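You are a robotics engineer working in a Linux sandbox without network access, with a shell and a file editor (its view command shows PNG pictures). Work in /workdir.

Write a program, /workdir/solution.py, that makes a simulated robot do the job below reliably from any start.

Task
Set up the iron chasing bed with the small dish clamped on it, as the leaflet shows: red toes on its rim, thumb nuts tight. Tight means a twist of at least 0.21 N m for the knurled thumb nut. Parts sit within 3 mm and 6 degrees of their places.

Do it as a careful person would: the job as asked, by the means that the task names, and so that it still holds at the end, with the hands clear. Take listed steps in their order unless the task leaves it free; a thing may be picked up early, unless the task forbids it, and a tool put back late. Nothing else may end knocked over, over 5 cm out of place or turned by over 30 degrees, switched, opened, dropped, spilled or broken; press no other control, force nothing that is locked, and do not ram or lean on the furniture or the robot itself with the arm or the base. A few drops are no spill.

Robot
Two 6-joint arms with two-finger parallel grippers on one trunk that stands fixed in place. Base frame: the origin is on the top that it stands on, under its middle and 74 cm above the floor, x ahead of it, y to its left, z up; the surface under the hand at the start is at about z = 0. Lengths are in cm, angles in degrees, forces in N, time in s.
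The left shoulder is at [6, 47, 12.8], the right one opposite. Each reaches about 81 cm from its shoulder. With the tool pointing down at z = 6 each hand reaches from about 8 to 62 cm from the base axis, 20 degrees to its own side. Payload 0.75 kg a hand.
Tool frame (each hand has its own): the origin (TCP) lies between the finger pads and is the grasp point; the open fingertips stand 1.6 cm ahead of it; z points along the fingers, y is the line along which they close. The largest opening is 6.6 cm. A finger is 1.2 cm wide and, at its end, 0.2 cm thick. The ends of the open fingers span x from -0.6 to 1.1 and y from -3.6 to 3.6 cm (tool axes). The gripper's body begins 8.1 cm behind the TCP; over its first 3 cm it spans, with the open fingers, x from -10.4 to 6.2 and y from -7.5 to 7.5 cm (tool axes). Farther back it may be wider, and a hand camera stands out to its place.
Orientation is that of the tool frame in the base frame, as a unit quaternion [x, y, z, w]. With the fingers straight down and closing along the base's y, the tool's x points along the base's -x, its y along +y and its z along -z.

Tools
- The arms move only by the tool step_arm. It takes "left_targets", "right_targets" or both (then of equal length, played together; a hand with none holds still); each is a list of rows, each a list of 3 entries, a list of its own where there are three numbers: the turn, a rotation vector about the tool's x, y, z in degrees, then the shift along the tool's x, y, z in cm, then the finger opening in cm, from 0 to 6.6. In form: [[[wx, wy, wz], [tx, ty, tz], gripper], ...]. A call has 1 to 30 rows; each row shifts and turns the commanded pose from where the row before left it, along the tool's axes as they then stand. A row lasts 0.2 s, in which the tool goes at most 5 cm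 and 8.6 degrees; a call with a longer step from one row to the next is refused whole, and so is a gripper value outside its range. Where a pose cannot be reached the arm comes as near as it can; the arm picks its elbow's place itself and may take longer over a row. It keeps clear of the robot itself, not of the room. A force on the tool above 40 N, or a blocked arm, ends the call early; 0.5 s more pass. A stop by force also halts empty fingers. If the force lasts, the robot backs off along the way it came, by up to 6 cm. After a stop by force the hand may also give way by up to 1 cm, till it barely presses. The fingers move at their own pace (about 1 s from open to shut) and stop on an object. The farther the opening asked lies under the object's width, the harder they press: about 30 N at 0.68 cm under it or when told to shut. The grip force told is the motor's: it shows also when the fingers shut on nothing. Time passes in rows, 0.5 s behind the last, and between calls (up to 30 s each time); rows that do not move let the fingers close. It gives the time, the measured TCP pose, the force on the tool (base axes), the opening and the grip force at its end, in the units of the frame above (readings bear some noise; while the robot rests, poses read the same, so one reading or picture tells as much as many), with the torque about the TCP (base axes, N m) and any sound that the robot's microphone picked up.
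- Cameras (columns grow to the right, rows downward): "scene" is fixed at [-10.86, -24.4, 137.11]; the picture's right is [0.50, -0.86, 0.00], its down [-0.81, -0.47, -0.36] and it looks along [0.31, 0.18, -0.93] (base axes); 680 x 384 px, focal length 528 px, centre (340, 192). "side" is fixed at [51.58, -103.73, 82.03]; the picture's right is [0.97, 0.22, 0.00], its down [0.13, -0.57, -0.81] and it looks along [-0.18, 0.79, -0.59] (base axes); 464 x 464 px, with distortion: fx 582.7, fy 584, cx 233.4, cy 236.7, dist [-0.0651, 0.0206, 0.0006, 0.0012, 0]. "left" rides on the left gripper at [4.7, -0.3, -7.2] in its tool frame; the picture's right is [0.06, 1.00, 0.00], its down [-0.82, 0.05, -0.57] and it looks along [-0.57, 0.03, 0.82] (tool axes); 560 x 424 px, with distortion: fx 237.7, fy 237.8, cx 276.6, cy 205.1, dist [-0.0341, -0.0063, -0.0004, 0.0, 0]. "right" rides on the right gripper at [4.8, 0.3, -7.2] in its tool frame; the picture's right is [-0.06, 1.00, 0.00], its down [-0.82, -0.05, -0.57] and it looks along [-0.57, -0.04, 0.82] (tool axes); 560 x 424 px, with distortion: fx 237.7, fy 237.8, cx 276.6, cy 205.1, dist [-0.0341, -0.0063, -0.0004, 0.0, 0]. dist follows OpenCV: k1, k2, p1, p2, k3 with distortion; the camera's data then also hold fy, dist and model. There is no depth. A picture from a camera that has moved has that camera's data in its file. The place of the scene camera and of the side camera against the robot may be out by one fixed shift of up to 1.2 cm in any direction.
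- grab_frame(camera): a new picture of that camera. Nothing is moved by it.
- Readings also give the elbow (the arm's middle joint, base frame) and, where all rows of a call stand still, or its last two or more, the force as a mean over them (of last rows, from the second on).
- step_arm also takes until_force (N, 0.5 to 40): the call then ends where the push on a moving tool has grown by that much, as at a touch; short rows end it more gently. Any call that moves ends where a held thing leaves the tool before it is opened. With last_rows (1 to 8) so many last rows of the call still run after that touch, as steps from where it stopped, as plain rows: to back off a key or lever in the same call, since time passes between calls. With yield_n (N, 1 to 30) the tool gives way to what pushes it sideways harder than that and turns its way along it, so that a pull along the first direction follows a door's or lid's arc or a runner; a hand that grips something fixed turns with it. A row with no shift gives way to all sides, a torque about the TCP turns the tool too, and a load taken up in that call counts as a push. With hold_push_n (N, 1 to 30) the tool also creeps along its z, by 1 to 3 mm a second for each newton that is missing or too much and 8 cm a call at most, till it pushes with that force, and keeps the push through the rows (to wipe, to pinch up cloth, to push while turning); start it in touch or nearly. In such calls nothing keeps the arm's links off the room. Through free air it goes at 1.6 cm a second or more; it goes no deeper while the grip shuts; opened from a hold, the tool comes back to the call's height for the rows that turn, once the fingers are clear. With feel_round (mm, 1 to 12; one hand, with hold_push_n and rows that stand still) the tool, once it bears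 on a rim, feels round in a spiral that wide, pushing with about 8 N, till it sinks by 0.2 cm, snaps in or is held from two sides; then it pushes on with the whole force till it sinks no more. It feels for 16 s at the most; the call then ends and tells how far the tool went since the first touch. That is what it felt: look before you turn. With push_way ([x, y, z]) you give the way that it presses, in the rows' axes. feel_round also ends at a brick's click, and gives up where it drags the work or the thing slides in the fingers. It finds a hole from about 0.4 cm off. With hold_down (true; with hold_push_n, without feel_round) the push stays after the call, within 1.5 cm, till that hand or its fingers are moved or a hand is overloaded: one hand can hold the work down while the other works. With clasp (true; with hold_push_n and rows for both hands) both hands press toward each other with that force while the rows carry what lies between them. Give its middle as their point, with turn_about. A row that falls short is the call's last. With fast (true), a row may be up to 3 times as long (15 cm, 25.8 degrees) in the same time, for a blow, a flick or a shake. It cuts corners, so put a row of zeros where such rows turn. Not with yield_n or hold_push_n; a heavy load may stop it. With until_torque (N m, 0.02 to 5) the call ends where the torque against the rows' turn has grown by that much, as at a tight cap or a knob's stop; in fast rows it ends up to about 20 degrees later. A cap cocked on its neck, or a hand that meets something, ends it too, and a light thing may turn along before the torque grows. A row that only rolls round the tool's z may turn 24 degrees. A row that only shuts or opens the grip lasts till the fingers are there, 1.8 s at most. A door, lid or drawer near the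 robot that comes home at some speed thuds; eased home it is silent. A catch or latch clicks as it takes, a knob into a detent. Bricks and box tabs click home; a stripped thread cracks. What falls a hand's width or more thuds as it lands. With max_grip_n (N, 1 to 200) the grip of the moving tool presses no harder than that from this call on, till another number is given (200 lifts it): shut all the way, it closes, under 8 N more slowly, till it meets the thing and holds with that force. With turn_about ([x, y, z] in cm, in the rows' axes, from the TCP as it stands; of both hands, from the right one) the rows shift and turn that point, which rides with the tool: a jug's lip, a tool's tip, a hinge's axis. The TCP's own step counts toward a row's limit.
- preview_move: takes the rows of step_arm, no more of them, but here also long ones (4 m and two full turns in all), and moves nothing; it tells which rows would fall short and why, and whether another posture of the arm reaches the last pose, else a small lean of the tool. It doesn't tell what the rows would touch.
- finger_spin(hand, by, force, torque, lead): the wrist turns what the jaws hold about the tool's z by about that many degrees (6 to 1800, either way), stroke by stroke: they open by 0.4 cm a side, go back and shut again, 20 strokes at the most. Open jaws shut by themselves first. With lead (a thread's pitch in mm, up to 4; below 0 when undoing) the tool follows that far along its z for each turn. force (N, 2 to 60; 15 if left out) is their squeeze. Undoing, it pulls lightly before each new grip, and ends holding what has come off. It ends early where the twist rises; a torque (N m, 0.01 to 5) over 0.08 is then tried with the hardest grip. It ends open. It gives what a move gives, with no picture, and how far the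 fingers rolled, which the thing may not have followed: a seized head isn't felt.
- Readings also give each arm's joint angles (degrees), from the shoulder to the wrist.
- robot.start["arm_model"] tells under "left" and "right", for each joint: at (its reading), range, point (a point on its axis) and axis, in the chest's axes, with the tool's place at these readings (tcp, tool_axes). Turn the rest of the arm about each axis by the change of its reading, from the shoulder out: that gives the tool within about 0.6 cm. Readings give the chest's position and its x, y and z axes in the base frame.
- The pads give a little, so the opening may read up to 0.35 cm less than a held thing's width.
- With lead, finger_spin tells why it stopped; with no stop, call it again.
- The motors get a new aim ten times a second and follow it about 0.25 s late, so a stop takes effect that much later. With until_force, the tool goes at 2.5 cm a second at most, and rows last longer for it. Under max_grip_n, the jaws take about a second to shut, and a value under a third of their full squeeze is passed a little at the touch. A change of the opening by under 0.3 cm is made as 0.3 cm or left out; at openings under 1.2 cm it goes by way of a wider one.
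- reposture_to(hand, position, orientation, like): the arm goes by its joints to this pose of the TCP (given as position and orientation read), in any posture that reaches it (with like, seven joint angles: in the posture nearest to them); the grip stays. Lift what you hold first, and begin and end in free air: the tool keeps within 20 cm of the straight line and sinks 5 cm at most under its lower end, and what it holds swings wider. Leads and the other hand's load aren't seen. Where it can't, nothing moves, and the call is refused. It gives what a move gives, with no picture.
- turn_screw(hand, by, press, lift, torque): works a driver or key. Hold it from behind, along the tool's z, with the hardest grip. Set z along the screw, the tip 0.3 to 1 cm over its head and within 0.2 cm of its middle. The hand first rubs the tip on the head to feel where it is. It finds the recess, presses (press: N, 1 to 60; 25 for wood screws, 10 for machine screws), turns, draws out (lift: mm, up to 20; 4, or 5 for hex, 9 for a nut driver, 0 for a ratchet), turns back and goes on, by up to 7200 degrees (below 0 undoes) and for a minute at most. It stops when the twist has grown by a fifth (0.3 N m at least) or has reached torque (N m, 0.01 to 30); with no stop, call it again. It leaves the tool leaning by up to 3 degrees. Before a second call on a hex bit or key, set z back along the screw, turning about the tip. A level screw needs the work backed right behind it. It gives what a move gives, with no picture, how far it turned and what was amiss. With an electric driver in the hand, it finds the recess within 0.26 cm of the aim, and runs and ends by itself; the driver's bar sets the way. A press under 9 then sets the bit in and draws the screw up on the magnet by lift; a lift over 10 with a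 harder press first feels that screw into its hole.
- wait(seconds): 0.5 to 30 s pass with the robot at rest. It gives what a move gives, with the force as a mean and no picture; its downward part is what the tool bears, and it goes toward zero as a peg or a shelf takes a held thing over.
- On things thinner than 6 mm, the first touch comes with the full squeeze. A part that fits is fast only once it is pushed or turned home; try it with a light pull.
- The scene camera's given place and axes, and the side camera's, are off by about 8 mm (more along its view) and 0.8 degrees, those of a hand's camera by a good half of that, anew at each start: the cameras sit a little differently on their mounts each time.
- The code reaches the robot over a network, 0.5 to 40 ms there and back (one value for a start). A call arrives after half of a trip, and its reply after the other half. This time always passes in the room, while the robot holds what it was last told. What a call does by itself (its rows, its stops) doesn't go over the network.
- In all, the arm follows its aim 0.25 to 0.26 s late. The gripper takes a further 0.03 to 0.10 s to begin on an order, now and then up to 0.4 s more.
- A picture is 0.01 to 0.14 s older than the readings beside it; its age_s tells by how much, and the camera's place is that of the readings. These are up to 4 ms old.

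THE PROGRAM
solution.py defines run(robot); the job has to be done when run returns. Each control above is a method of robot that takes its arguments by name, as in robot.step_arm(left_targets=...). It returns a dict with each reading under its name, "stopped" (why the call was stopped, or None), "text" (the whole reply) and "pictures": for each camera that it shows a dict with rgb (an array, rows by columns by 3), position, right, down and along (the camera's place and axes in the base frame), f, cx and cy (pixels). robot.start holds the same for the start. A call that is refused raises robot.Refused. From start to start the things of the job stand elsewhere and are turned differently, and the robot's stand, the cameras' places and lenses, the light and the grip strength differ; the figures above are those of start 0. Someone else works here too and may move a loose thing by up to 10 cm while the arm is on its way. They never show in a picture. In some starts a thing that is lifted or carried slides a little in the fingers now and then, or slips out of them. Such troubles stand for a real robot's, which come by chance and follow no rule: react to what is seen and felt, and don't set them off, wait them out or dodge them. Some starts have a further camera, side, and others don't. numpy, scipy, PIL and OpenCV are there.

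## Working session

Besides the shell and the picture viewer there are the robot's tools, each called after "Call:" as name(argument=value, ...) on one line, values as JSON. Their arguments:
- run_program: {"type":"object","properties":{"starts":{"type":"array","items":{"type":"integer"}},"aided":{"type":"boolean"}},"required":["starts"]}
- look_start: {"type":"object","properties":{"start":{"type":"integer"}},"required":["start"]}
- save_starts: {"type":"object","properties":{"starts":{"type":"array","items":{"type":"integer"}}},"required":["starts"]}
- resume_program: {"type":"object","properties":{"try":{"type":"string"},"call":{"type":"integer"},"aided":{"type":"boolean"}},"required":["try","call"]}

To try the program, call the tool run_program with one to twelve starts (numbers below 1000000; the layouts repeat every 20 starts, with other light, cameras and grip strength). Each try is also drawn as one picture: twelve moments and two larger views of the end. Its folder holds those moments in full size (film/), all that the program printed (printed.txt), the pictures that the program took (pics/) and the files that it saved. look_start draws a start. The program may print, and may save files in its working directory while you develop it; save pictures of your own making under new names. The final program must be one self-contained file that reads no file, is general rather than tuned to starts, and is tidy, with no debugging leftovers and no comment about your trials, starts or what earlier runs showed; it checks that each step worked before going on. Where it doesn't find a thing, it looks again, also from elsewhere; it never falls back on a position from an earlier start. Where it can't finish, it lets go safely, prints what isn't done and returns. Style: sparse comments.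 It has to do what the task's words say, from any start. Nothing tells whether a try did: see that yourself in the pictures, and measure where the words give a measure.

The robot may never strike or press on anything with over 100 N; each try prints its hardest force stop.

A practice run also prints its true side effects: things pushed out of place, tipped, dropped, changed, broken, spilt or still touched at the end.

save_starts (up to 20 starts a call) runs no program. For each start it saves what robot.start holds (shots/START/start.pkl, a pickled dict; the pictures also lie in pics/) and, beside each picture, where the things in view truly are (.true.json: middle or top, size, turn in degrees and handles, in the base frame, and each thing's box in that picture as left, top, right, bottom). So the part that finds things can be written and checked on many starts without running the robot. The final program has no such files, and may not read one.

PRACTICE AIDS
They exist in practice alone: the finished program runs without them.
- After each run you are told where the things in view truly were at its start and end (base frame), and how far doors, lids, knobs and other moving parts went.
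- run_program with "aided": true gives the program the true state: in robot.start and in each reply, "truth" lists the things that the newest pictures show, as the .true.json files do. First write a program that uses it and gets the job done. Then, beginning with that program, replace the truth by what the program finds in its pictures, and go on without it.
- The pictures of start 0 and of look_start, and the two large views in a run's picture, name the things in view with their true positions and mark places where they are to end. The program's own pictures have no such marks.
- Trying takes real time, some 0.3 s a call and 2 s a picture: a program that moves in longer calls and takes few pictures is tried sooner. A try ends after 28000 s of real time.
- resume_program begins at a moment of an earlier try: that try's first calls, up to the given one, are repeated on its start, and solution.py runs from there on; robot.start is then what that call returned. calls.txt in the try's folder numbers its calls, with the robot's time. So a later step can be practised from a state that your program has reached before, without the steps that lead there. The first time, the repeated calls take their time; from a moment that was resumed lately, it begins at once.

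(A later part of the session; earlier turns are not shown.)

```bash
cd /workdir; cat dev/src/a_geo.py dev/src/b_shapes.py dev/src/c_view.py dev/src/d_arm.py
```

```text
"""Sets up the chasing bed: stake, ring, pillars, dish, clamp fingers and thumb nuts.

Lengths are in cm, angles in degrees, poses are 4 x 4 matrices. Both arms are first
calibrated on the bed; every part is then found by fitting its edges to hand camera pictures.
"""
import copy
from itertools import islice

import cv2
import numpy as np
from scipy.optimize import least_squares
from scipy.spatial.transform import Rotation

X, Y, Z = np.eye(3)
BOARD_TOP, BED_TOP, TALLEST = 1.0, 2.8, 4.7
STUD_RADIUS, GUIDE_RADIUS, STUD_HEIGHT, GUIDE_HEIGHT = 8.4, 10.9, 5.72, 4.85
TIP, WIDE = 1.6, 6.6


class Trouble(Exception):
    """A step did not work out."""


# ---------------------------------------------------------------- poses

def frame(turn=(0, 0, 0), at=(0, 0, 0)):
    turn, at = np.array(turn, float), np.asarray(at, float)
    pose = np.zeros(np.broadcast_shapes(turn.shape, at.shape)[:-1] + (4, 4))
    matrix = Rotation.from_rotvec(turn.reshape(-1, 3), degrees=True).as_matrix()
    pose[..., :3, :3] = matrix.reshape(turn.shape[:-1] + (3, 3))
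    pose[..., :3, 3] = at
    pose[..., 3, 3] = 1
    return pose


def about(axis, angle):
    return frame(np.multiply.outer(angle, axis))


def shift(at):
    return frame(at=at)


def nudge(x):
    return frame(x[..., 3:6], x[..., :3])


def inv(pose):
    return np.linalg.inv(pose)


def apply(pose, points):
    return points @ np.swapaxes(pose[..., :3, :3], -1, -2) + pose[..., None, :3, 3]


def turn_of(pose):
    turn = Rotation.from_matrix(pose[..., :3, :3].reshape(-1, 3, 3)).as_rotvec(degrees=True)
    return turn.reshape(pose.shape[:-2] + (3,))


def spot(pose):
    return pose[..., :3, 3]


def length(v):
    return np.linalg.norm(v, axis=-1)


def apart(a, b):
    return length((a - b)[..., :2])


def unit(v):
    return v / (length(v)[..., None] + 1e-12)


def angle(u, v):
    return np.degrees(np.arccos(np.clip((unit(u) * unit(v)).sum(-1), -1, 1)))


def heading(v):
    return np.degrees(np.arctan2(v[..., 1], v[..., 0]))


def radial(azimuth):
    a = np.radians(azimuth)
    return np.stack([np.cos(a), np.sin(a), 0 * a], -1)


def grid(*axes):
    return np.stack(np.meshgrid(*axes, indexing="ij"), -1).reshape(-1, len(axes))


def pairs(first, second):
    return (np.reshape(first, (-1, 1, 4, 4)) @ np.reshape(second, (1, -1, 4, 4))).reshape(-1, 4, 4)


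DOWN, YAWS = about(Y, 180.0), about(Z, np.arange(0, 360, 15.0))


# ---------------------------------------------------------------- shapes
# An edge is a row of point, tangent, outward direction, expected colour step and length.

ANY, LIGHTER, WARMER, REDDER, BRASSIER = np.array([[0, 0, 0], [1 / 3] * 3, [1, 0, -1], [1, -1, 0], [-0.5, 1, -0.5]])


def edge_rows(points, tangent, outward, step, each):
    rows = np.empty((len(points), 13))
    rows[:, :3], rows[:, 3:6], rows[:, 6:9], rows[:, 9:12], rows[:, 12] = points, tangent, outward, step, each
    return rows


def circle(radius, centre, step=ANY):
    n = int(np.clip(22 * radius ** 0.7, 12, 120))
    out = radial(np.arange(n) * 360 / n)
    return edge_rows(centre + radius * out, np.cross(Z, out), out, step, 2 * np.pi * radius / n)


def line(start, end, outward, step=ANY, n=None):
    start, span = np.asarray(start, float), np.subtract(end, start)
    n = n or int(np.clip(3.5 * length(span) ** 0.7, 1, 60))
    return edge_rows(start + np.outer((np.arange(n) + 0.5) / n, span), unit(span), outward, step, length(span) / n)


class Lathe:
    """A solid of revolution about z, given by its outline as (radius, height) from the bottom up."""

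    def __init__(self, outline, rims, bore=0.0, step=ANY):
        self.r, self.z = np.array(outline, float).T
        self.bore, self.step = bore, step
        self.radius, self.bottom, self.top = self.r.max(), self.z[0], self.z[-1]
        self.rims = np.vstack([circle(r, z * Z, *step) for r, z, *step in rims])
        self.hull = np.vstack([r * radial(np.arange(0, 360, 30 if r < 3 else 15)) + z * Z for r, z in outline])

    def gap(self, p):
        r, z = np.hypot(p[..., 0], p[..., 1]), p[..., 2]
        side = np.maximum(r - np.interp(z, self.z, self.r), self.bore - r if self.bore else -9)
        return np.maximum(side, np.maximum(self.bottom - z, z - self.top))

    def edges(self, eye):
        rows = [self.rims]
        for r0, z0, r1, z1 in zip(self.r, self.z, self.r[1:], self.z[1:]):
            lean = (r0 + (r1 - r0) / max(z1 - z0, 1e-3) * (eye[2] - z0)) / (np.hypot(*eye[:2]) + 1e-9)
            if abs(lean) < 1 and z1 - z0 > 0.25:
                for out in radial(heading(eye) + np.degrees(np.arccos(lean)) * np.array([1, -1])):
                    rows.append(line(r0 * out + z0 * Z, r1 * out + z1 * Z, out, self.step))
        return np.vstack(rows)


class Slab:
    """A convex polygon, counter-clockwise, between two heights."""

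    def __init__(self, corners, bottom, top, marks=(), step=ANY):
        self.corners = np.c_[corners, np.zeros(len(corners))]
        self.bottom, self.top, self.radius = bottom, top, length(self.corners).max()
        ends = np.roll(self.corners, -1, 0)
        self.normals = unit(np.cross(ends - self.corners, Z))
        self.rims = np.vstack([line(a + z * Z, b + z * Z, n, step) for z in (bottom, top)
                               for a, b, n in zip(self.corners, ends, self.normals)] + list(marks))
        self.hull = np.vstack([c + z * Z for z in (bottom, top) for c in (self.corners, (self.corners + ends) / 2)])

    def gap(self, p):
        side = (p @ self.normals.T - (self.corners * self.normals).sum(1)).max(-1)
        return np.maximum(side, np.maximum(self.bottom - p[..., 2], p[..., 2] - self.top))

    def edges(self, eye):
        return self.rims


class Bed:
    """The disc with its pins; the origin is the middle of its face and x runs through a stud."""
    disc = Lathe([(12.2, -1.8), (12.08, 0)], [(12.08, 0, WARMER)])
    boss = Lathe([(0.5, 0), (0.5, 1.2)], [(0.42, 1.2)])
    stud = Lathe([(0.29, 0), (0.29, STUD_HEIGHT - 0.1)], [(0.22, STUD_HEIGHT)])
    guide = Lathe([(0.28, 0), (0.28, GUIDE_HEIGHT - 0.1)], [(0.2, GUIDE_HEIGHT)])

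    def __init__(self, with_pins=True):
        self.pins = [(self.boss, np.zeros(3))] * with_pins
        for out in radial(np.arange(3 * with_pins) * 120):
            self.pins += [(self.stud, STUD_RADIUS * out), (self.guide, GUIDE_RADIUS * out)]

    def gap(self, p):
        return self.disc.gap(p)

    def edges(self, eye):
        rim = self.disc.rims.copy()
        facing = ((eye - rim[:, :3]) * rim[:, 6:9]).sum(1) / eye[2]
        rim[facing > 0, 9:12] = -LIGHTER
        rows = [rim[(facing < 0) | (facing > 0.25)]]
        for pin, foot in self.pins:
            e = pin.edges(eye - foot)
            e = e[(e[:, 2] > 0.8) & (e[:, 6:9] @ unit((eye - foot) * [1, 1, 0]) < 0.2)]
            e[:, :3] += foot
            rows.append(e)
        return np.vstack(rows)


class Jaws:
    """The fingers' outline in the tool frame: the tip's two corners and a point up each side."""
    corners = np.array([[0.822, 0.032, 1.793], [-0.176, 0.0, 1.712], [1.788, 2.333, -3.199], [-2.537, 0.669, -4.73]])

    def __init__(self, opening):
        self.sides = [(self.corners + Y * opening / 2) * [1, s, 1] for s in (1, -1)]

    def gap(self, p):
        return np.ones(p.shape[:-1])

    def edges(self, eye):
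        rows = []
        for (a, b, c, d), s in zip(self.sides, (1, -1)):
            rows += [line(a + 0.03 * (c - a), a + 0.9 * (c - a), Z, LIGHTER, 22),
                     line(b + 0.03 * (d - b), b + 0.9 * (d - b), -s * Y, LIGHTER, 22),
                     line(a + 0.2 * (b - a), a + 0.8 * (b - a), Z - s * Y, LIGHTER, 8)]
        return np.vstack(rows)


# ---------------------------------------------------------------- pictures

MARCH = np.r_[0.06, 0.15, 0.3, np.arange(0.5, 14, 0.4)]


def sample(image, uv):
    uv = uv.astype(np.float32)
    return cv2.remap(image, uv[..., 0], uv[..., 1], cv2.INTER_LINEAR, borderMode=cv2.BORDER_REPLICATE)


def camera_of(picture):
    pose = shift(picture["position"])
    axes = np.array([picture["right"], picture["down"], picture["along"]]).T
    pose[:3, :3] = Rotation.from_matrix(axes).as_matrix()
    return pose


class View:
    """A hand camera picture together with the arm's joint readings."""

    def __init__(self, arm, picture, opening):
        self.arm, self.opening = arm, opening
        self.q = arm.joints(camera_of(picture) @ inv(arm.told_mount))[0]
        self.f = np.array([picture["f"], picture.get("fy", picture["f"])])
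        self.c = np.array([picture["cx"], picture["cy"]])
        self.dist = np.array(picture.get("dist", np.zeros(5)), float)
        self.image = cv2.GaussianBlur(np.float32(picture["rgb"]), (0, 0), 0.6)
        self.size = np.array(self.image.shape[1::-1])
        self.update()

    def update(self):
        self.pose = self.arm.tool(self.q) @ self.arm.mount
        self.free = np.zeros(self.size[::-1], np.uint8)
        self.free[4:-4, 4:-4] = 1
        w, h = self.size
        for side, rim in zip(Jaws(self.opening).sides, (2 * w, -w)):
            a, b, c, d = self.project(apply(inv(self.arm.mount), side))
            outline = np.int32([a, b, d, (d[0], h), (rim, h), (rim, c[1] - 12), c - (0, 2)])
            cv2.fillPoly(self.free, [outline], 0)
            cv2.polylines(self.free, [outline], True, 0, 5)

    def project(self, p):
        a = p[..., :2] / np.maximum(p[..., 2:], 0.05)
        k1, k2, p1, p2, k3 = self.dist
        r2 = np.minimum((a * a).sum(-1, keepdims=True), 3)
        scale = 1 + r2 * (k1 + r2 * (k2 + r2 * k3)) + 2 * (a @ [p2, p1])[..., None]
        return (a * scale + r2 * [p2, p1]) * self.f + self.c

    def pixel(self, points):
        return self.project(apply(inv(self.pose), points))

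    def rays(self, uv):
        k = np.array([[self.f[0], 0, self.c[0]], [0, self.f[1], self.c[1]], [0, 0, 1]])
        a = cv2.undistortPoints(np.reshape(uv, (-1, 1, 2)).astype(float), k, self.dist).reshape(-1, 2)
        return unit(np.c_[a, np.ones(len(a))] @ self.pose[:3, :3].T)

    def colour(self, points):
        return np.log(sample(self.image, self.pixel(points)) + 10) - self.arm.grey

    def shows(self, uv):
        at = np.clip(np.round(uv), 0, self.size - 1).astype(int)
        return self.free[at[..., 1], at[..., 0]] > 0

    def cover(self, points, cameras=None):
        """How well the points are seen, from 0 to 1, by this camera or by one like it at other poses."""
        cameras = self.pose if cameras is None else cameras
        local, rays = apply(inv(cameras), points), spot(cameras)[..., None, :] - points
        seen = self.shows(self.project(local)) & (local[..., 2] > 4) & (angle(rays, Z) < 55)
        return seen * np.minimum(27 / length(rays), 1) ** 2

    def outline(self, shape, pose, others=()):
        """The shape's edges that nothing hides, with their pixels, normals and lengths in the picture."""
        eye = spot(inv(pose))
        e = shape.edges(eye)
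        way = unit(eye - e[:, :3])[:, None]
        seen = shape.gap(e[:, None, :3] + way * MARCH[:12, None]).min(1) > -0.015
        for other, place in others:
            ray = apply(inv(place) @ pose, e[:, None, :3] + way * MARCH[:, None])
            seen &= other.gap(ray).min(1) > 0.05
        e = e[seen]
        uv, ahead, beside = self.project(apply(pose, e[:, :3] + 0.01 * np.stack([0 * e[:, :3], e[:, 3:6], e[:, 6:9]])))
        normal = unit(ahead - uv)[:, ::-1] * [-1, 1]
        normal *= np.where((normal * (beside - uv)).sum(1) < 0, -1, 1)[:, None]
        return e, uv, normal, length(ahead - uv) * 100 * e[:, 12]

    def scan(self, uv, normal, step, reach):
        """The offset along each normal of the clearest edge within reach, and how clear it is."""
        k = np.arange(-reach - 1, reach + 1.01, 0.5)
        lanes = uv[:, None] + normal[:, None] * k[:, None]
        profile = sum(sample(self.image, lanes + j * normal[:, None, ::-1] * [-1, 1]) for j in (-1, 0, 1)) / 3
        slope, level = profile[:, 2:] - profile[:, :-2], profile[:, 1:-1] + 25
        signed = step.any(1)[:, None]
        contrast = np.where(signed, (slope / level * step[:, None]).sum(2), length(slope / level) / 1.6)
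        rise = np.where(signed & (abs(step.sum(1, keepdims=True)) < 0.1), contrast, length(slope))
        low, mid, high = rise[:, :-2], rise[:, 1:-1], rise[:, 2:]
        offset = k[2:-2] + 0.25 * (low - high) / np.minimum(low - 2 * mid + high, -1e-6)
        contrast = np.maximum(contrast[:, 1:-1], 0) * (mid >= low) * (mid >= high)
        best = np.argmax(np.sqrt(contrast) * np.exp(-0.5 * (k[2:-2] / (reach * 0.7 + 0.4)) ** 2), 1)
        offset, contrast = (a[np.arange(len(uv)), best] for a in (offset, contrast))
        return np.where(contrast > 0, offset, 0), contrast ** 2 / (contrast ** 2 + 0.05 ** 2)

    def sweep(self, shape, lie, middles):
        """The amount of edge found, and looked for, with the shape moved to each of these places."""
        middle = middles[len(middles) // 2]
        e, uv, normal, span = self.outline(shape, inv(self.pose) @ shift(middle) @ lie)
        if not len(e):
            return np.zeros((2, len(middles)))
        uv = uv + (self.pixel(middles) - self.pixel(middle[None]))[:, None]
        normal = normal * max(0.15 * self.f[0] / length(spot(self.pose) - middle), 1.3)
        change = np.log((sample(self.image, uv + normal) + 25) / (sample(self.image, uv - normal) + 25))
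        contrast = np.where(e[:, 9:12].any(1), np.maximum((change * e[:, 9:12]).sum(-1), 0), length(change) / 1.6)
        weight = self.shows(uv) * np.minimum(span, 4) / 4
        return np.array([(weight * contrast ** 2 / (contrast ** 2 + 0.15 ** 2)).sum(1), weight.sum(1)])

    def match(self, shape, pose, reach, others=()):
        e, uv, normal, span = self.outline(shape, pose, others)
        keep = self.shows(uv) | isinstance(shape, Jaws)
        e, uv, normal, span = e[keep], uv[keep], normal[keep], span[keep]
        offset, clear = self.scan(uv, normal, e[:, 9:12], reach) if len(e) else (span, span)
        return e[:, :3], uv + normal * offset[:, None], normal, clear, np.minimum(span, 4) / 4


def fit(shape, views, poses_of, x, sigma, reaches, others=None, mean=None):
    """Adjusts x until the shape's edges, at poses_of(x) in the views' camera frames, meet the pictures'.

    Gives x and the share of the edges that were found.
    """
    x = np.array(x, float)
    mean = x.copy() if mean is None else mean
    prior = np.diag(1 / np.square(sigma))
    for reach in reaches:
        poses = poses_of(x + 1e-3 * np.eye(len(x) + 1, len(x), -1))
        errors, clear, weight = [], [], []
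        for i, view in enumerate(views):
            near = [(s, inv(view.pose) @ place) for s, place in others or ()]
            points, uv, normal, c, w = view.match(shape, poses[0, i], reach, near)
            errors.append(((view.project(apply(poses[:, i], points)) - uv) * normal).sum(-1))
            clear.append(c)
            weight.append(w)
        errors, clear, weight = np.hstack(errors), np.hstack(clear), np.hstack(weight)
        slope, change = (errors[1:] - errors[0]).T / 1e-3, np.zeros(len(x))
        for _ in range(5):
            miss = errors[0] + slope @ change
            w = clear * weight / (1 + (miss / (0.25 * reach + 0.1)) ** 2)
            information = slope.T @ (slope * w[:, None]) + prior
            change = -np.linalg.solve(information, slope.T @ (w * errors[0]) + prior @ (x - mean))
        x += change
    found = (weight * clear * np.exp(-(miss / 0.9) ** 2)).sum()
    return x, found / (weight.sum() + 3)


# ---------------------------------------------------------------- arms

class Arm:
    """One arm. Joints: azimuth, upper arm from the vertical, elbow, forearm roll, wrist pitch, tool roll."""
    LIMITS = np.array([[-120, -60, 12, -130, 14, -168], [120, 78, 155, 130, 122, 168]])
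    # Spread of the joint offsets, the base's shift and tilt, and the tool's shift and tilt.
    SPREAD = np.array([2.5] * 6 + [1.0] * 3 + [0.7] * 2 + [0.12] * 3 + [0.4] * 2)

    def __init__(self, robot, side):
        self.robot, self.side = robot, side
        model = robot.start["arm_model"][side]
        points = np.array(model["point"] + [model["tcp"]]) + robot.start["chest position"]
        self.shoulder = points[1]
        self.upper, self.fore, self.hand = length(np.diff(points[[1, 3, 5, 7]], axis=0))
        self.errors = np.zeros(len(self.SPREAD))
        self.read(robot.start)
        self.told_mount = self.mount = inv(self.reading) @ camera_of(robot.start["pictures"][side])
        self.aim, self.grip, self.load = self.reading, WIDE, None
        # Per joint, the middle and half width of the band of aims in which friction holds it still.
        self.band = np.array([[0, -0.3, 0.2, 0, -0.1, 0], [0.22, 0.8, 0.55, 0.25, 0.22, 0.22]]).T
        self.doubt = np.tile(np.diag([0.1, 0.03]), (6, 1, 1))

    def read(self, reply):
        self.reply = reply
        self.reading = shift(reply[self.side + "_position"])
        self.reading[:3, :3] = Rotation.from_quat(reply[self.side + "_orientation"]).as_matrix()
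        self.q = self.joints(self.reading)[0]
        self.opening = reply[self.side + "_opening"]

    def forward(self, q):
        q = np.moveaxis(q, -1, 0)
        elbow = shift(self.shoulder) @ about(Z, q[0]) @ about(Y, q[1]) @ shift(Z * self.upper)
        wrist = elbow @ about(Y, q[2]) @ shift(Z * self.fore)
        return wrist @ about(Z, q[3]) @ about(Y, q[4]) @ about(Z, q[5]) @ shift(Z * self.hand)

    def joints(self, pose):
        w = spot(pose) - self.hand * pose[..., :3, 2] - self.shoulder
        cosine = ((w * w).sum(-1) - self.upper ** 2 - self.fore ** 2) / (2 * self.upper * self.fore)
        elbow = np.arccos(np.clip(cosine, -1, 1))
        upper = angle(w, Z) - np.degrees(np.arctan2(self.fore * np.sin(elbow), self.upper + self.fore * np.cos(elbow)))
        m = about(Y, -upper - np.degrees(elbow)) @ about(Z, -heading(w)) @ pose
        q = np.stack([heading(w), upper, np.degrees(elbow), heading(m[..., :3, 2]), angle(m[..., :3, 2], Z),
                      heading(m[..., 2, :3] * [-1, 1, 1])], -1)
        return q, cosine < 1

    def ends(self, errors):
        level = np.zeros_like(errors[..., :1])
        base = frame(np.concatenate([errors[..., 9:11], level], -1), errors[..., 6:9])
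        tip = frame(np.concatenate([errors[..., 14:16], level], -1), errors[..., 11:14])
        return shift(self.shoulder) @ base @ shift(-self.shoulder), tip

    def tool(self, q=None, errors=None):
        """Where the tool truly is at these joint readings."""
        errors = self.errors if errors is None else errors
        base, tip = self.ends(errors)
        return base @ self.forward((self.q if q is None else q) + errors[..., :6]) @ tip

    def solve(self, pose):
        """The joint readings that truly bring the tool to this pose, and whether the arm can take them."""
        base, tip = self.ends(self.errors)
        q, ok = self.joints(inv(base) @ pose @ inv(tip))
        q = q - self.errors[:6]
        return q, ok & ((q > self.LIMITS[0]) & (q < self.LIMITS[1])).all(-1)

    def look(self):
        picture = self.robot.grab_frame(camera=self.side)["pictures"][self.side]
        self.view = View(self, picture, self.opening)
        return self.view

    def send(self, aims, **options):
        rows = []
        for aim in aims:
            step = inv(self.aim) @ aim
            n = int(max(length(spot(step)) / 4.8, length(turn_of(step)) / 8.3)) + 1
            part = frame(turn_of(step) / n)
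            rows += [[turn_of(part).tolist(), (spot(step) / n @ np.linalg.matrix_power(part, i)[:3, :3]).tolist(), self.grip]
                     for i in range(n)]
            self.aim = aim
        for i in range(0, len(rows), 30):
            self.read(self.robot.step_arm(**{self.side + "_targets": rows[i:i + 30]}, **options))
            if self.reply["stopped"] or "out of reach" in self.reply["text"]:
                self.forget_aim()
                raise Trouble(f"the {self.side} arm was stopped: {self.reply['stopped'] or 'out of reach'}")

    def forget_aim(self):
        self.aim = self.reading
        self.doubt[:, 0, 0] += self.band[:, 1] ** 2

    def follow(self, path, speed=3.5, free=True):
        """Runs through joint readings, leading each joint by its friction, and then eases off."""
        path = np.vstack([self.q, path])
        poses = self.forward(path)
        steps = inv(poses[:-1]) @ poses[1:]
        clock = np.r_[0, np.cumsum(np.maximum(length(spot(steps)) / speed, length(turn_of(steps)) / 6.5) + 1e-6)]
        n = int(clock[-1] + (2.6 if clock[-1] > 0.5 else 1))
        pace = np.minimum(np.minimum(np.arange(n), np.arange(n)[::-1]) + 1, 2.5)
        start, at, way, aims = self.q, self.q, np.zeros(6), []
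        for tick in np.cumsum(pace) / pace.sum() * clock[-1]:
            q = np.array([np.interp(tick, clock, joint) for joint in path.T])
            moves = abs(q - at) > [0.02, 0.02, 0.03, 0.05, 0.05, 0.12]
            at, way = np.where(moves, q, at), np.where(moves, np.sign(q - at), way)
            aims.append(at + self.band[:, 0] + way * self.band[:, 1])
        self.send(self.forward(np.array(aims + aims[-1:] * 2 + [at + self.band[:, 0]])))
        self.doubt += np.diag([4e-4, 1e-4]) + np.diag([2e-5, 4e-6]) * min(abs(at - start)[:3].sum(), 60) ** 2
        for j in np.flatnonzero(way * free):
            stuck = (self.q[j] - start[j]) / (at[j] - start[j] + 1e-9) < 0.3 and abs(at[j] - start[j]) < 0.5
            surprise = np.clip(at[j] - self.q[j] + 0.15 * stuck * way[j] * self.band[j, 1], -1.2, 1.2)
            h = np.array([1, way[j]])
            gain = self.doubt[j] @ h / (h @ self.doubt[j] @ h + 0.04 ** 2)
            self.band[j] += gain * surprise
            self.band[j, 1] = np.clip(self.band[j, 1], 0.05, 2.5)
            self.doubt[j] -= np.outer(gain, h @ self.doubt[j])

    def line(self, start, end):
        """Joint readings along a straight way of the tool."""
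        step = inv(start) @ end
        n = int(max(length(spot(step)) / 0.8, length(turn_of(step)) / 3)) + 1
        share = np.linspace(0, 1, n + 1)[1:, None]
        return self.solve(start @ frame(share * turn_of(step), share * spot(step)))

    def slide(self, pose, speed=1.0, free=True):
        path, ok = self.line(self.tool(), pose)
        if not ok[-1]:
            raise Trouble(f"the {self.side} arm cannot reach that far")
        self.follow(path, speed, free)

    def settle(self, pose, within=0.1, height=0.15, tries=8):
        """Corrects the tool's place; small sideways errors are left to the wrist, which moves finest."""
        for _ in range(tries):
            now = self.tool()
            error = spot(pose) - spot(now)
            if abs(error[2]) > height or length(error) > 0.35 or length(turn_of(inv(now) @ pose)) > 1.2:
                self.slide(pose)
            elif length(error[:2]) > within:
                slope = (spot(self.tool(self.q + np.eye(6)[3:5] * 0.01)) - spot(now)).T[:2] / 0.01
                change = np.linalg.solve(slope.T @ slope + 1e-3 * np.eye(2), slope.T @ error[:2])
                self.follow([self.q + np.r_[0, 0, 0, change, 0]])
            else:
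                break

    def set_grip(self, opening, **options):
        rows = 2 + int(abs(opening - self.opening) / 1.5)
        self.grip = float(np.clip(opening, 0, WIDE))
        self.send([self.aim] * rows, **options)

    def roll(self, by, step=24, rest=0, **options):
        """Turns the tool about its axis and tells whether it was stopped."""
        n = int(abs(by) / step) + 1
        rows = [[[0, 0, by / n], [0, 0, 0], self.grip]] * n + [[[0, 0, 0], [0, 0, 0], self.grip]] * rest
        self.read(self.robot.step_arm(**{self.side + "_targets": rows}, **options))
        self.aim = self.aim @ about(Z, by)
        if self.reply["stopped"]:
            self.forget_aim()
        return bool(self.reply["stopped"])

    def back_off(self, way, distance):
        """Moves as much of the distance as the arm can reach."""
        for share in (1, 0.6, 0.35):
            pose = shift(way * distance * share) @ self.tool()
            if self.solve(pose)[1]:
                return self.slide(pose, 1.0, free=False)
```

```bash
cd /workdir; cat dev/src/e_calib.py dev/src/f_parts.py dev/src/g_room.py
```

```text
# ---------------------------------------------------------------- calibration

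def find_bed(view, near, within):
    """The middle of the large dark grey disc as it appears from this view, and its contrast."""
    steps = np.arange(-within - 15, within + 15.1, 0.5)
    points = (near * [1, 1, 0] + grid(steps, steps, [BED_TOP])).reshape(len(steps), len(steps), 3)
    uv = view.pixel(points)
    seen, colour = np.float32(view.shows(uv)), np.log(sample(view.image, uv) + 10)
    tone = np.float32(np.clip(colour @ WARMER, -0.2, 0.6) + 0.3 * colour @ LIGHTER)
    r = length(grid(*[np.arange(-15, 15.1, 0.5)] * 2)).reshape(61, 61)
    means, shares = [], []
    for band in ((r > 8) & (r < 11.7), (r > 12.7) & (r < 14.7)):
        kernel = np.float32(band / band.sum())
        shares.append(cv2.filter2D(seen, -1, kernel))
        means.append(cv2.filter2D(seen * tone, -1, kernel) / (shares[-1] + 1e-3))
    score = ((means[1] - means[0]) * np.minimum(np.minimum(*shares) / 0.5, 1) ** 2)[30:-30, 30:-30]
    return points[30:-30, 30:-30].reshape(-1, 3)[score.argmax()], score.max()


def fit_mount(arm, views):
    """Finds how the camera sits on the hand from the fingers' outline, with the background averaged away."""
    def poses_of(x):
        return inv(arm.told_mount @ nudge(x))[:, None]

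    blend = copy.copy(views[0])
    blend.image = np.exp(np.mean([np.log(view.image + 10) for view in views], 0)) - 10
    steps = np.linspace(-0.8, 0.8, 5)
    tries = [fit(Jaws(WIDE), [blend], poses_of, [*start, 0, 0, 0], [0.6] * 3 + [0.4] * 3, (12, 8, 5, 3, 2, 2), mean=np.zeros(6))
             for start in grid(steps, steps, 2 * steps)]
    x, share = max(tries, key=lambda t: t[1])
    arm.mount = arm.told_mount @ nudge(x)
    return share


def calibrate(arm, views, bed, bed_known):
    """Fits the arm's errors, and the bed's pose unless it is known, to pictures of the bed."""
    q, n = np.array([v.q for v in views]), len(arm.SPREAD)
    sigma = np.r_[arm.SPREAD, [1e-4] * 3 if bed_known else [5, 5, 20]]

    def bed_at(x):
        return shift(x[..., n:] * [1, 1, 0]) @ bed @ about(Z, x[..., -1])

    def poses_of(x):
        return inv(arm.tool(q, x[:, None, :n]) @ arm.mount) @ bed_at(x)[:, None]

    def miss(x):
        error = views[0].project(spot(poses_of(x[None])[0])) - middles
        return np.r_[error.ravel() / 5, x / sigma]

    def evidence(turn):
        matches = [v.match(Bed(), pose @ about(Z, turn), 2) for v, pose in zip(views, poses_of(x[None])[0])]
        return sum((clear * weight).sum() for *_, clear, weight in matches)

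    middles = np.array([v.pixel(find_bed(v, spot(bed), 11)[0][None])[0] for v in views])
    x, zero = least_squares(miss, np.zeros(n + 3), loss="soft_l1", x_scale=sigma).x, np.zeros(n + 3)
    x = fit(Bed(False), views, poses_of, x, sigma, (16, 12, 8, 5, 3, 2), mean=zero)[0]
    if not bed_known:
        x[-1] = zero[-1] = x[-1] + max(range(-60, 60), key=evidence)
    tries = []
    for t in (0, -1.2, 1.2, -2.4, 2.4, -4, 4) if bed_known else (0,):
        turned = x.copy()
        turned[0] += t
        turned[6:8] += (spot(bed) - arm.shoulder - about(Z, t)[:3, :3] @ (spot(bed) - arm.shoulder))[:2]
        tries.append(fit(Bed(), views, poses_of, turned, sigma, (4, 3, 2, 2), mean=zero))
    x, share = max(tries, key=lambda t: t[1])
    arm.errors = x[:n]
    for view in views:
        view.update()
    face = apply(bed_at(x), 6 * radial(np.arange(0, 360, 10)))
    arm.grey = np.median([np.log(sample(v.image, v.pixel(face)[None])[0] + 10) for v in views], (0, 1))
    return bed_at(x), share


def square_up(left, right, bed):
    """Turns the calibrated world about the left shoulder, so that the right one lies where it was told."""
    span = right.shoulder - left.shoulder
    turn = heading(span) - heading(span + right.errors[6:9])
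    right.errors[6:9] = about(Z, turn)[:3, :3] @ (span + right.errors[6:9]) - span
    for arm in (left, right):
        arm.errors[0] += turn
        arm.errors[9:11] = about(Z, turn)[:2, :2] @ arm.errors[9:11]
    pivot = shift(left.shoulder + left.errors[6:9])
    return pivot @ about(Z, turn) @ inv(pivot) @ bed


# ---------------------------------------------------------------- parts

def tilted(*tilts):
    """Orientations of a round part whose axis leans by these angles, in all directions."""
    return np.vstack([about(Z, np.linspace(0, 360, 1 + int(15 * np.sin(np.radians(t))), endpoint=False)) @ about(Y, t)
                      for t in np.array(tilts, float)])


class Kind:
    """A kind of part. Its origin is its middle and z points up once it is assembled.

    It meets what it goes over at entry, and is let go at drop, above its seat. Cues are the colours and
    radii by which its mark stands out, lies the ways it may rest, deck the height of what lies on it.
    """

    def __init__(self, name, shape, holds, cues, lies, entry, drop=0.0, deck=None, flips=False, mark=(0, 0, 0)):
        self.name, self.shape, self.cues, self.lies = name, shape, cues, lies
        self.entry, self.drop, self.deck, self.mark = entry, drop, deck, np.array(mark, float)
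        self.round, self.flips = isinstance(shape, Lathe), flips
        # The share of its edges that a fit has to find, and the turns that leave it looking the same.
        self.sure = 0.28 if shape.radius > 4 else 0.37
        self.spins = YAWS if self.round else YAWS[:1]
        self.turns = pairs(self.spins, about(X, [0.0, 180.0][:1 + flips]))
        # A grasp is the tool's pose on the part; holds give the frame between the pads, width and depths.
        pitches = np.r_[0, [s * p for p in (3, 6, 10, 15, *np.arange(22.5, 136, 7.5)) for s in (1, -1)]]
        self.grasps, self.widths, self.costs = map(np.array, zip(*[
            (hold @ DOWN @ about(Y, pitch) @ shift([-ahead, 0, -depth]), width, cost + 0.5 * i)
            for hold, width, ahead, depths, cost in holds for i, depth in enumerate(depths) for pitch in pitches]))

    def loose(self, seat):
        """Where the part comes to rest when it is let go: a nut stays at the start of its thread."""
        return shift(self.drop * Z) @ seat if self is NUT else seat


def both_ways(hold, *rest):
    return [(hold @ about(Z, turn), *rest) for turn in (0, 180)]


STUD_HOLE = 0.55
STAKE = Kind("stake", Lathe([(2.2, -0.8), (2.2, 0.4), (2.05, 0.8)], [(2.05, 0.8), (2.2, -0.8)]),
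             holds=[(shift(-0.1 * Z), 4.4, 0.25, (0.8, 1.15, 1.45), 0)],
             cues=[(-WARMER / 0.1, 1.5, 3.0), (LIGHTER / 0.1, 1.5, 2.9)],
             lies=tilted(0, 14, 27, 45), entry=1.2, deck=0.8)
RING = Kind("ring", Lathe([(4.46, -0.8), (4.46, 0.8)], [(r, z) for r in (4.46, 2.27) for z in (-0.8, 0.8)], bore=2.27),
            holds=both_ways(shift([0, 3.37, 0.45]), 2.2, 0.3, (1.2,), 0),
            cues=[(REDDER / 0.02, 3.6, 5.4), (LIGHTER / 0.05, 3.7, 4.9)],
            lies=tilted(0, 9, 20), entry=1.6, drop=0.9, deck=0.8, flips=True)
PILLAR = Kind("pillar", Lathe([(1.0, -1.8), (1.0, 1.8)], [(r, z, step) for r, step in ((0.98, ANY), (0.32, LIGHTER))
                                                         for z in (-1.8, 1.8)], step=LIGHTER),
              holds=[(shift(0.8 * Z), 2.0, 0.25, (0.5, 0.9, 1.25), 0), (shift(0 * Z), 2.0, 0.25, (0.9, 1.25), 1)],
              cues=[(-LIGHTER / 0.15 - WARMER / 0.15, 0.5, 2.6)],
              lies=tilted(0, 20, 70, 90), entry=STUD_HEIGHT, flips=True)
DISH = Kind("dish", Lathe([(6.4, -1.0), (7.33, 0.65), (7.33, 1.0)], [(7.35, 1.0), (6.83, 1.0), (6.44, -1.0)], bore=6.6),
            holds=both_ways(shift([0, 6.8, 0.3]) @ about(X, -12), 0.6, 0.3, (0.8, 1.1), 0),
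            cues=[(-WARMER / 0.1, 4.5, 6.6)],
            lies=tilted(0, 6, 13), entry=2.0, deck=-0.85)
FINGER = Kind("clamp finger", Slab(
    [(-2.85, -0.99), (1.68, -0.99), (2.85, -0.5), (2.85, 0.5), (1.68, 0.99), (-2.85, 0.99)], -0.45, 0.45,
    [circle(0.37, np.array([x, 0, z]), LIGHTER) for x in (STUD_HOLE, STUD_HOLE - 2.5) for z in (-0.45, 0.45)]
    + [line((1.68, -1, z), (1.68, 1, z), X, WARMER) for z in (-0.45, 0.45)]),
    holds=both_ways(shift(-0.6 * X), 2.0, 0.3, (1.3, 1.5), 0) + both_ways(about(Z, 90), 5.7, 0.3, (1.3, 1.5), 4),
    cues=[(REDDER / 0.15, 0.3, 1.6)], mark=(2.25, 0, 0),
    lies=pairs(about(Z, np.arange(0, 360, 12.0)), frame([[0, 0, 0], [0, 15, 0], [0, -15, 0], [30, 0, 0], [-30, 0, 0], [90, 0, 0]])),
    entry=STUD_HEIGHT - 3.6, flips=True)
NUT = Kind("thumb nut", Lathe([(0.77, -0.85), (0.77, -0.39), (1.39, -0.16), (1.39, 0.75), (1.31, 0.85)],
                              [(1.31, 0.85), (1.39, -0.16), (0.77, -0.85), (0.77, -0.39), (0.33, 0.85, LIGHTER),
                               (0.33, -0.85, LIGHTER)]),
           holds=[(shift(0.33 * Z), 2.78, 0.05, (1.05, 1.3, 1.5), 0)],
           cues=[(BRASSIER / 0.03, 0.85, 2.1), (LIGHTER / 0.15, 0.85, 2.0)],
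           lies=tilted(0, 18, 45, 70, 90, 135, 160, 180), entry=STUD_HEIGHT - 4.5, drop=0.65)
KINDS = {DISH: 1, FINGER: 3, RING: 1, STAKE: 1, PILLAR: 3, NUT: 3}
BOARD = Slab([(-15, -38), (15, -38), (15, 38), (-15, 38)], 0, BOARD_TOP)


class Part:
    def __init__(self, kind, pose):
        self.kind, self.shape, self.placed = kind, kind.shape, False
        self.put(pose)

    def put(self, pose):
        """Takes over a measured pose: the right way up if both ways are alike, and level if nearly so."""
        if self.kind.flips and pose[2, 2] < 0:
            pose = pose @ about(X, 180.0)
        tilt = angle(pose[:3, 2], Z)
        level = abs(np.radians(tilt - 180 * (tilt > 90))) * max(self.shape.radius, 1.4) < 0.13
        if level or self.kind.round:
            pose = shift(spot(pose)) @ about(Z, heading(pose[:3, 2 * self.kind.round])) @ about(Y, 180.0 * (tilt > 90) if level else tilt)
        self.pose = pose


def seats(bed):
    """The steps of the leaflet in order: each kind of part and its pose on the bed."""
    studs = bed @ about(Z, [0, 120, 240]) @ shift(STUD_RADIUS * X)
    return ([(STAKE, bed @ shift(0.8 * Z)), (RING, bed @ shift(0.8 * Z))] + [(PILLAR, s @ shift(1.8 * Z)) for s in studs]
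            + [(DISH, bed @ shift(2.6 * Z))] + [(FINGER, s @ about(Z, 180) @ shift([-STUD_HOLE, 0, 4.05])) for s in studs]
            + [(NUT, s @ shift(5.35 * Z)) for s in studs])

# ---------------------------------------------------------------- free space

def hand_spheres():
    """The hand as spheres (x, y, z, radius), and the way each moves as the fingers open."""
    rows = []
    for z, back, front, thick, r in ((1.58, -0.15, 0.85, 0.2, 0.05), (1.0, -0.4, 0.95, 0.45, 0.1), (0.2, -0.6, 1.1, 0.75, 0.2),
                                     (-1.0, -0.9, 1.1, 1.1, 0.4), (-2.5, -1.3, 1.2, 1.6, 0.7), (-4.5, -1.8, 1.2, 2.4, 1.1),
                                     (-6.5, -2.0, 1.5, 2.8, 1.5)):
        rows += [(x, s * y, z, r, s / 2) for x in (back, (back + front) / 2, front) for y in (r, thick) for s in (1, -1)]
    rows += [(x, y, -9.5, 2.0, 0) for x in (-2.4, 0, 2.4) for y in (-6.2, -3, 0, 3, 6.2)]
    rows += [(5.2, y, -7.9, 1.7, 0) for y in (-0.8, 0.8)] + [(0, 0, z, 4.0, 0) for z in (-14, -19)]
    rows += [(x, y, z, 2.0, 0) for x, z in ((-6.5, -10.5), (-9.2, -10.0), (-9.8, -13)) for y in (-1.2, 1.2)]
    rows = np.array(rows)
    return rows[:, :3], rows[:, 3], np.outer(rows[:, 4], Y)


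class Leaflet:
    """The room taken by the leaflet, which leans back from its foot along y."""
    radius, half_width = 99, 30

    def gap(self, p):
        return np.maximum(np.maximum(0.45 * p[..., 2] - 0.89 * p[..., 0], abs(p[..., 1]) - self.half_width), p[..., 2] - 27)


class Room:
    """What stands on the table, and how far a hand keeps from it. The floor is raised while parts are missing."""
    points, radii, spread = hand_spheres()
    post = Lathe([(6, 0), (6, 12), (4.5, 14), (4.5, 90)], [(6, 0)])
    foot = Lathe([(11, 0), (11, 2.5), (8, 2.6), (8, 17)], [(11, 0)])

    def __init__(self, arms):
        self.fixed = [(self.post, np.eye(4))] + [(self.foot, shift(a.shoulder * [1, 1, 0])) for a in arms]
        self.bed = self.board = self.leaflet = None
        self.parts, self.floor, self.sheet = [], TALLEST, Leaflet()

    def solids(self, without=None):
        solids = self.fixed + [(p.shape, p.pose) for p in self.parts if p is not without]
        if self.bed is not None:
            solids += [(Bed.disc, self.bed)] + [(pin, self.bed @ shift(foot)) for pin, foot in Bed().pins]
        return solids + [(s, pose) for s, pose in ((BOARD, self.board), (self.sheet, self.leaflet)) if pose is not None]

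    def ground(self, points):
        """The height of what a part would come to lie on."""
        height = BED_TOP * (apart(points, spot(self.bed)) < 12.1)
        if self.board is not None:
            height = np.maximum(height, BOARD_TOP * (abs(apply(inv(self.board), points)[..., :2]) < (15, 38)).all(-1))
        for part in self.parts:
            if part.placed and part.kind.deck is not None:
                over = apart(points, spot(part.pose)) < part.shape.radius
                height = np.maximum(height, over * (part.pose[2, 3] + part.kind.deck))
        return height

    def seats_near(self, kind, point, within):
        return [seat for each, seat in seats(self.bed) if each is kind and apart(spot(seat), point) < within]

    def vacant(self, points):
        """Whether a part that is not yet known could lie at each point."""
        beyond, low = apply(inv(self.leaflet), points), points * [1, 1, 0] + Z
        vacant = (beyond[..., 0] < -0.5) | (abs(beyond[..., 1]) > 21.5 + beyond[..., 0])
        vacant &= (abs(points[..., 0] - 33) < 31) & (abs(points[..., 1]) < 54)
        for shape, pose in self.fixed:
            vacant &= shape.gap(apply(inv(pose), low)) > 0.7
        for part in self.parts:
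            if part.placed and part.kind.deck is not None:
                continue
            if part.kind.round:
                vacant &= apart(points, spot(part.pose)) > part.shape.radius + 0.8
            else:
                vacant &= part.shape.gap(apply(inv(part.pose), points * [1, 1, 0] + part.pose[2, 3] * Z)) > 0.7
        return vacant

    def gap(self, points, radii, without=None):
        gap = (points[..., 2] - radii).min(-1) - self.floor
        flat = points.reshape(-1, 3)
        for shape, pose in self.solids(without):
            near = length(flat[:, :2] - pose[:2, 3]) < shape.radius + 7
            if near.any():
                each = np.full(len(flat), 9.0)
                each[near] = shape.gap(apply(inv(pose), flat[near]))
                gap = np.minimum(gap, (each.reshape(points.shape[:-1]) - radii).min(-1))
        return gap

    def clearance(self, arm, q, tools, opening, without=None, carried=None):
        points = apply(tools, self.points + np.multiply.outer(opening, self.spread))
        gap = self.gap(points, self.radii, without)
        if carried is not None:
            gap = np.minimum(gap, self.gap(apply(tools @ carried, without.shape.hull), 0.4, without))
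        wrist = spot(tools) - arm.hand * tools[:, :3, 2]
        elbow = arm.shoulder + arm.upper * (about(Z, q[:, 0]) @ about(Y, q[:, 1]))[:, :3, 2]
        along = unit(elbow - wrist)[:, None]
        housing = points[:, -6:] - wrist[:, None]
        off_forearm = length(housing - np.maximum((housing * along).sum(-1, keepdims=True), 0) * along).min(1) - 4.8
        gap = np.minimum(gap, self.gap(wrist[:, None] + along * np.array([[6], [13], [20]]), 3.5, without))
        out = radial(q[:, 0])
        rear = arm.shoulder - out * (arm.upper * np.sin(np.radians(11.2 - q[:, 1])) + 3.5)[:, None]
        walls = np.minimum(np.minimum(59.5 - abs(rear[:, 1]) - 5 * abs(out[:, 0]), rear[:, 0] + 14),
                           59 - (abs(points[..., 1]) + self.radii).max(1))
        return np.minimum(gap, np.minimum(off_forearm, walls))

    def cost(self, arm, tools, opening, without=None, comfort=0.3, backs=(0,)):
        """How awkward each tool pose is, also when drawn back; infinite where it cannot be taken."""
        q, ok = arm.solve(tools)
        tilt = angle(tools[:, :3, 2], -Z)
        ok &= tilt < 58
        strains = [tilt / 22, (26 - q[:, 2]) / 10, (35 - q[:, 4]) / 10, (q[:, 4] - 102) / 6, abs(q[:, 3]) / 70, abs(q[:, 5]) / 150]
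        cost = np.where(ok, (np.maximum(strains, 0) ** 2).sum(0), np.inf)
        opening = np.broadcast_to(opening, cost.shape)
        for back in backs:
            for rows in np.array_split(np.flatnonzero(cost < np.inf), len(cost) // 2000 + 1):
                drawn = tools[rows] @ shift(-back * Z)
                q, ok = arm.solve(drawn) if len(rows) else (None, rows > 0)
                gap = self.clearance(arm, q, drawn, opening[rows], without) if len(rows) else rows
                cost[rows] += np.where(ok & (gap > -0.15), 4 * np.maximum(1 - gap / comfort, 0) ** 2, np.inf)
        return cost

    def way(self, arm, goal):
        """Joint readings that take the hand to the goal, over the top of what lies between."""
        start, options = arm.tool(), []
        part, carried = arm.load or (None, None)
        end = arm.solve(goal)[0]

        def over(pose, height):
            offset = (spot(pose) - arm.shoulder) * [1, 1, 0]
            rise = max(height - pose[2, 3], 0)
            for outward in (0, 0.3, 0.7):
                top = shift(Z * rise + unit(offset) * np.sign(40 - length(offset)) * outward * rise) @ pose
                path, ok = arm.line(pose, top)
                if ok.all() and self.clearance(arm, path[-1:], top[None], arm.grip, part)[0] > 0:
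                    return path
            return arm.solve(pose)[0][None]

        near = length(spot(start) - spot(goal)) < 6
        lifts = [(over(start, height), over(goal, height)[::-1]) for height in (0, 9, 13.5, 17, 22)[not near:]]
        bulges = np.random.default_rng(0).normal(size=(60, 6)) * [12, 15, 20, 25, 15, 25]
        for bulge in bulges * np.minimum(np.arange(60) / 20, 1)[:, None]:
            for up, down in lifts:
                share = np.linspace(0, 1, int((abs(down[0] - up[-1]) + 2 * abs(bulge)).max() / 2.5) + 3)[1:, None]
                middle = np.clip(up[-1] + share * (down[0] - up[-1]) + np.sin(np.pi * share) * bulge, *arm.LIMITS)
                path = np.vstack([arm.q, up, middle, down, end])
                tools = arm.tool(path)
                gap = self.clearance(arm, path, tools, arm.grip, part, carried)
                from_ends = length(spot(tools)[:, None] - spot(tools[[0, -1]]))
                needed = np.minimum(1.6, (np.minimum(gap[[0, -1]], 0.5) - 0.15 + 0.15 * from_ends).min(1))
                options.append(((needed - gap).max(), len(options), path))
                if options[-1][0] <= 0.01 * len(options):
                    return path
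        short, _, path = min(options)
        if short > 1.3:
            raise Trouble(f"no free way for the {arm.side} arm")
        return path

    def viewpoints(self, arm, target, distances):
        """Tool poses whose camera has the target just above the fingertips, with their costs."""
        turns = grid(np.arange(-150, 151, 30), np.arange(-36, 37, 12), np.arange(-24, 25, 12))
        tools = about(Z, heading(target - arm.shoulder)) @ about(Y, turns[:, 1]) @ about(X, turns[:, 2]) @ about(Z, turns[:, 0]) @ DOWN
        tools = pairs(shift(target) @ tools, shift(-spot(arm.mount) - np.outer(distances, unit(np.array([-0.34, 0, 0.94])))))
        cost = self.cost(arm, tools, WIDE, comfort=2.5)
        return tools[cost < 12], cost[cost < 12]
```

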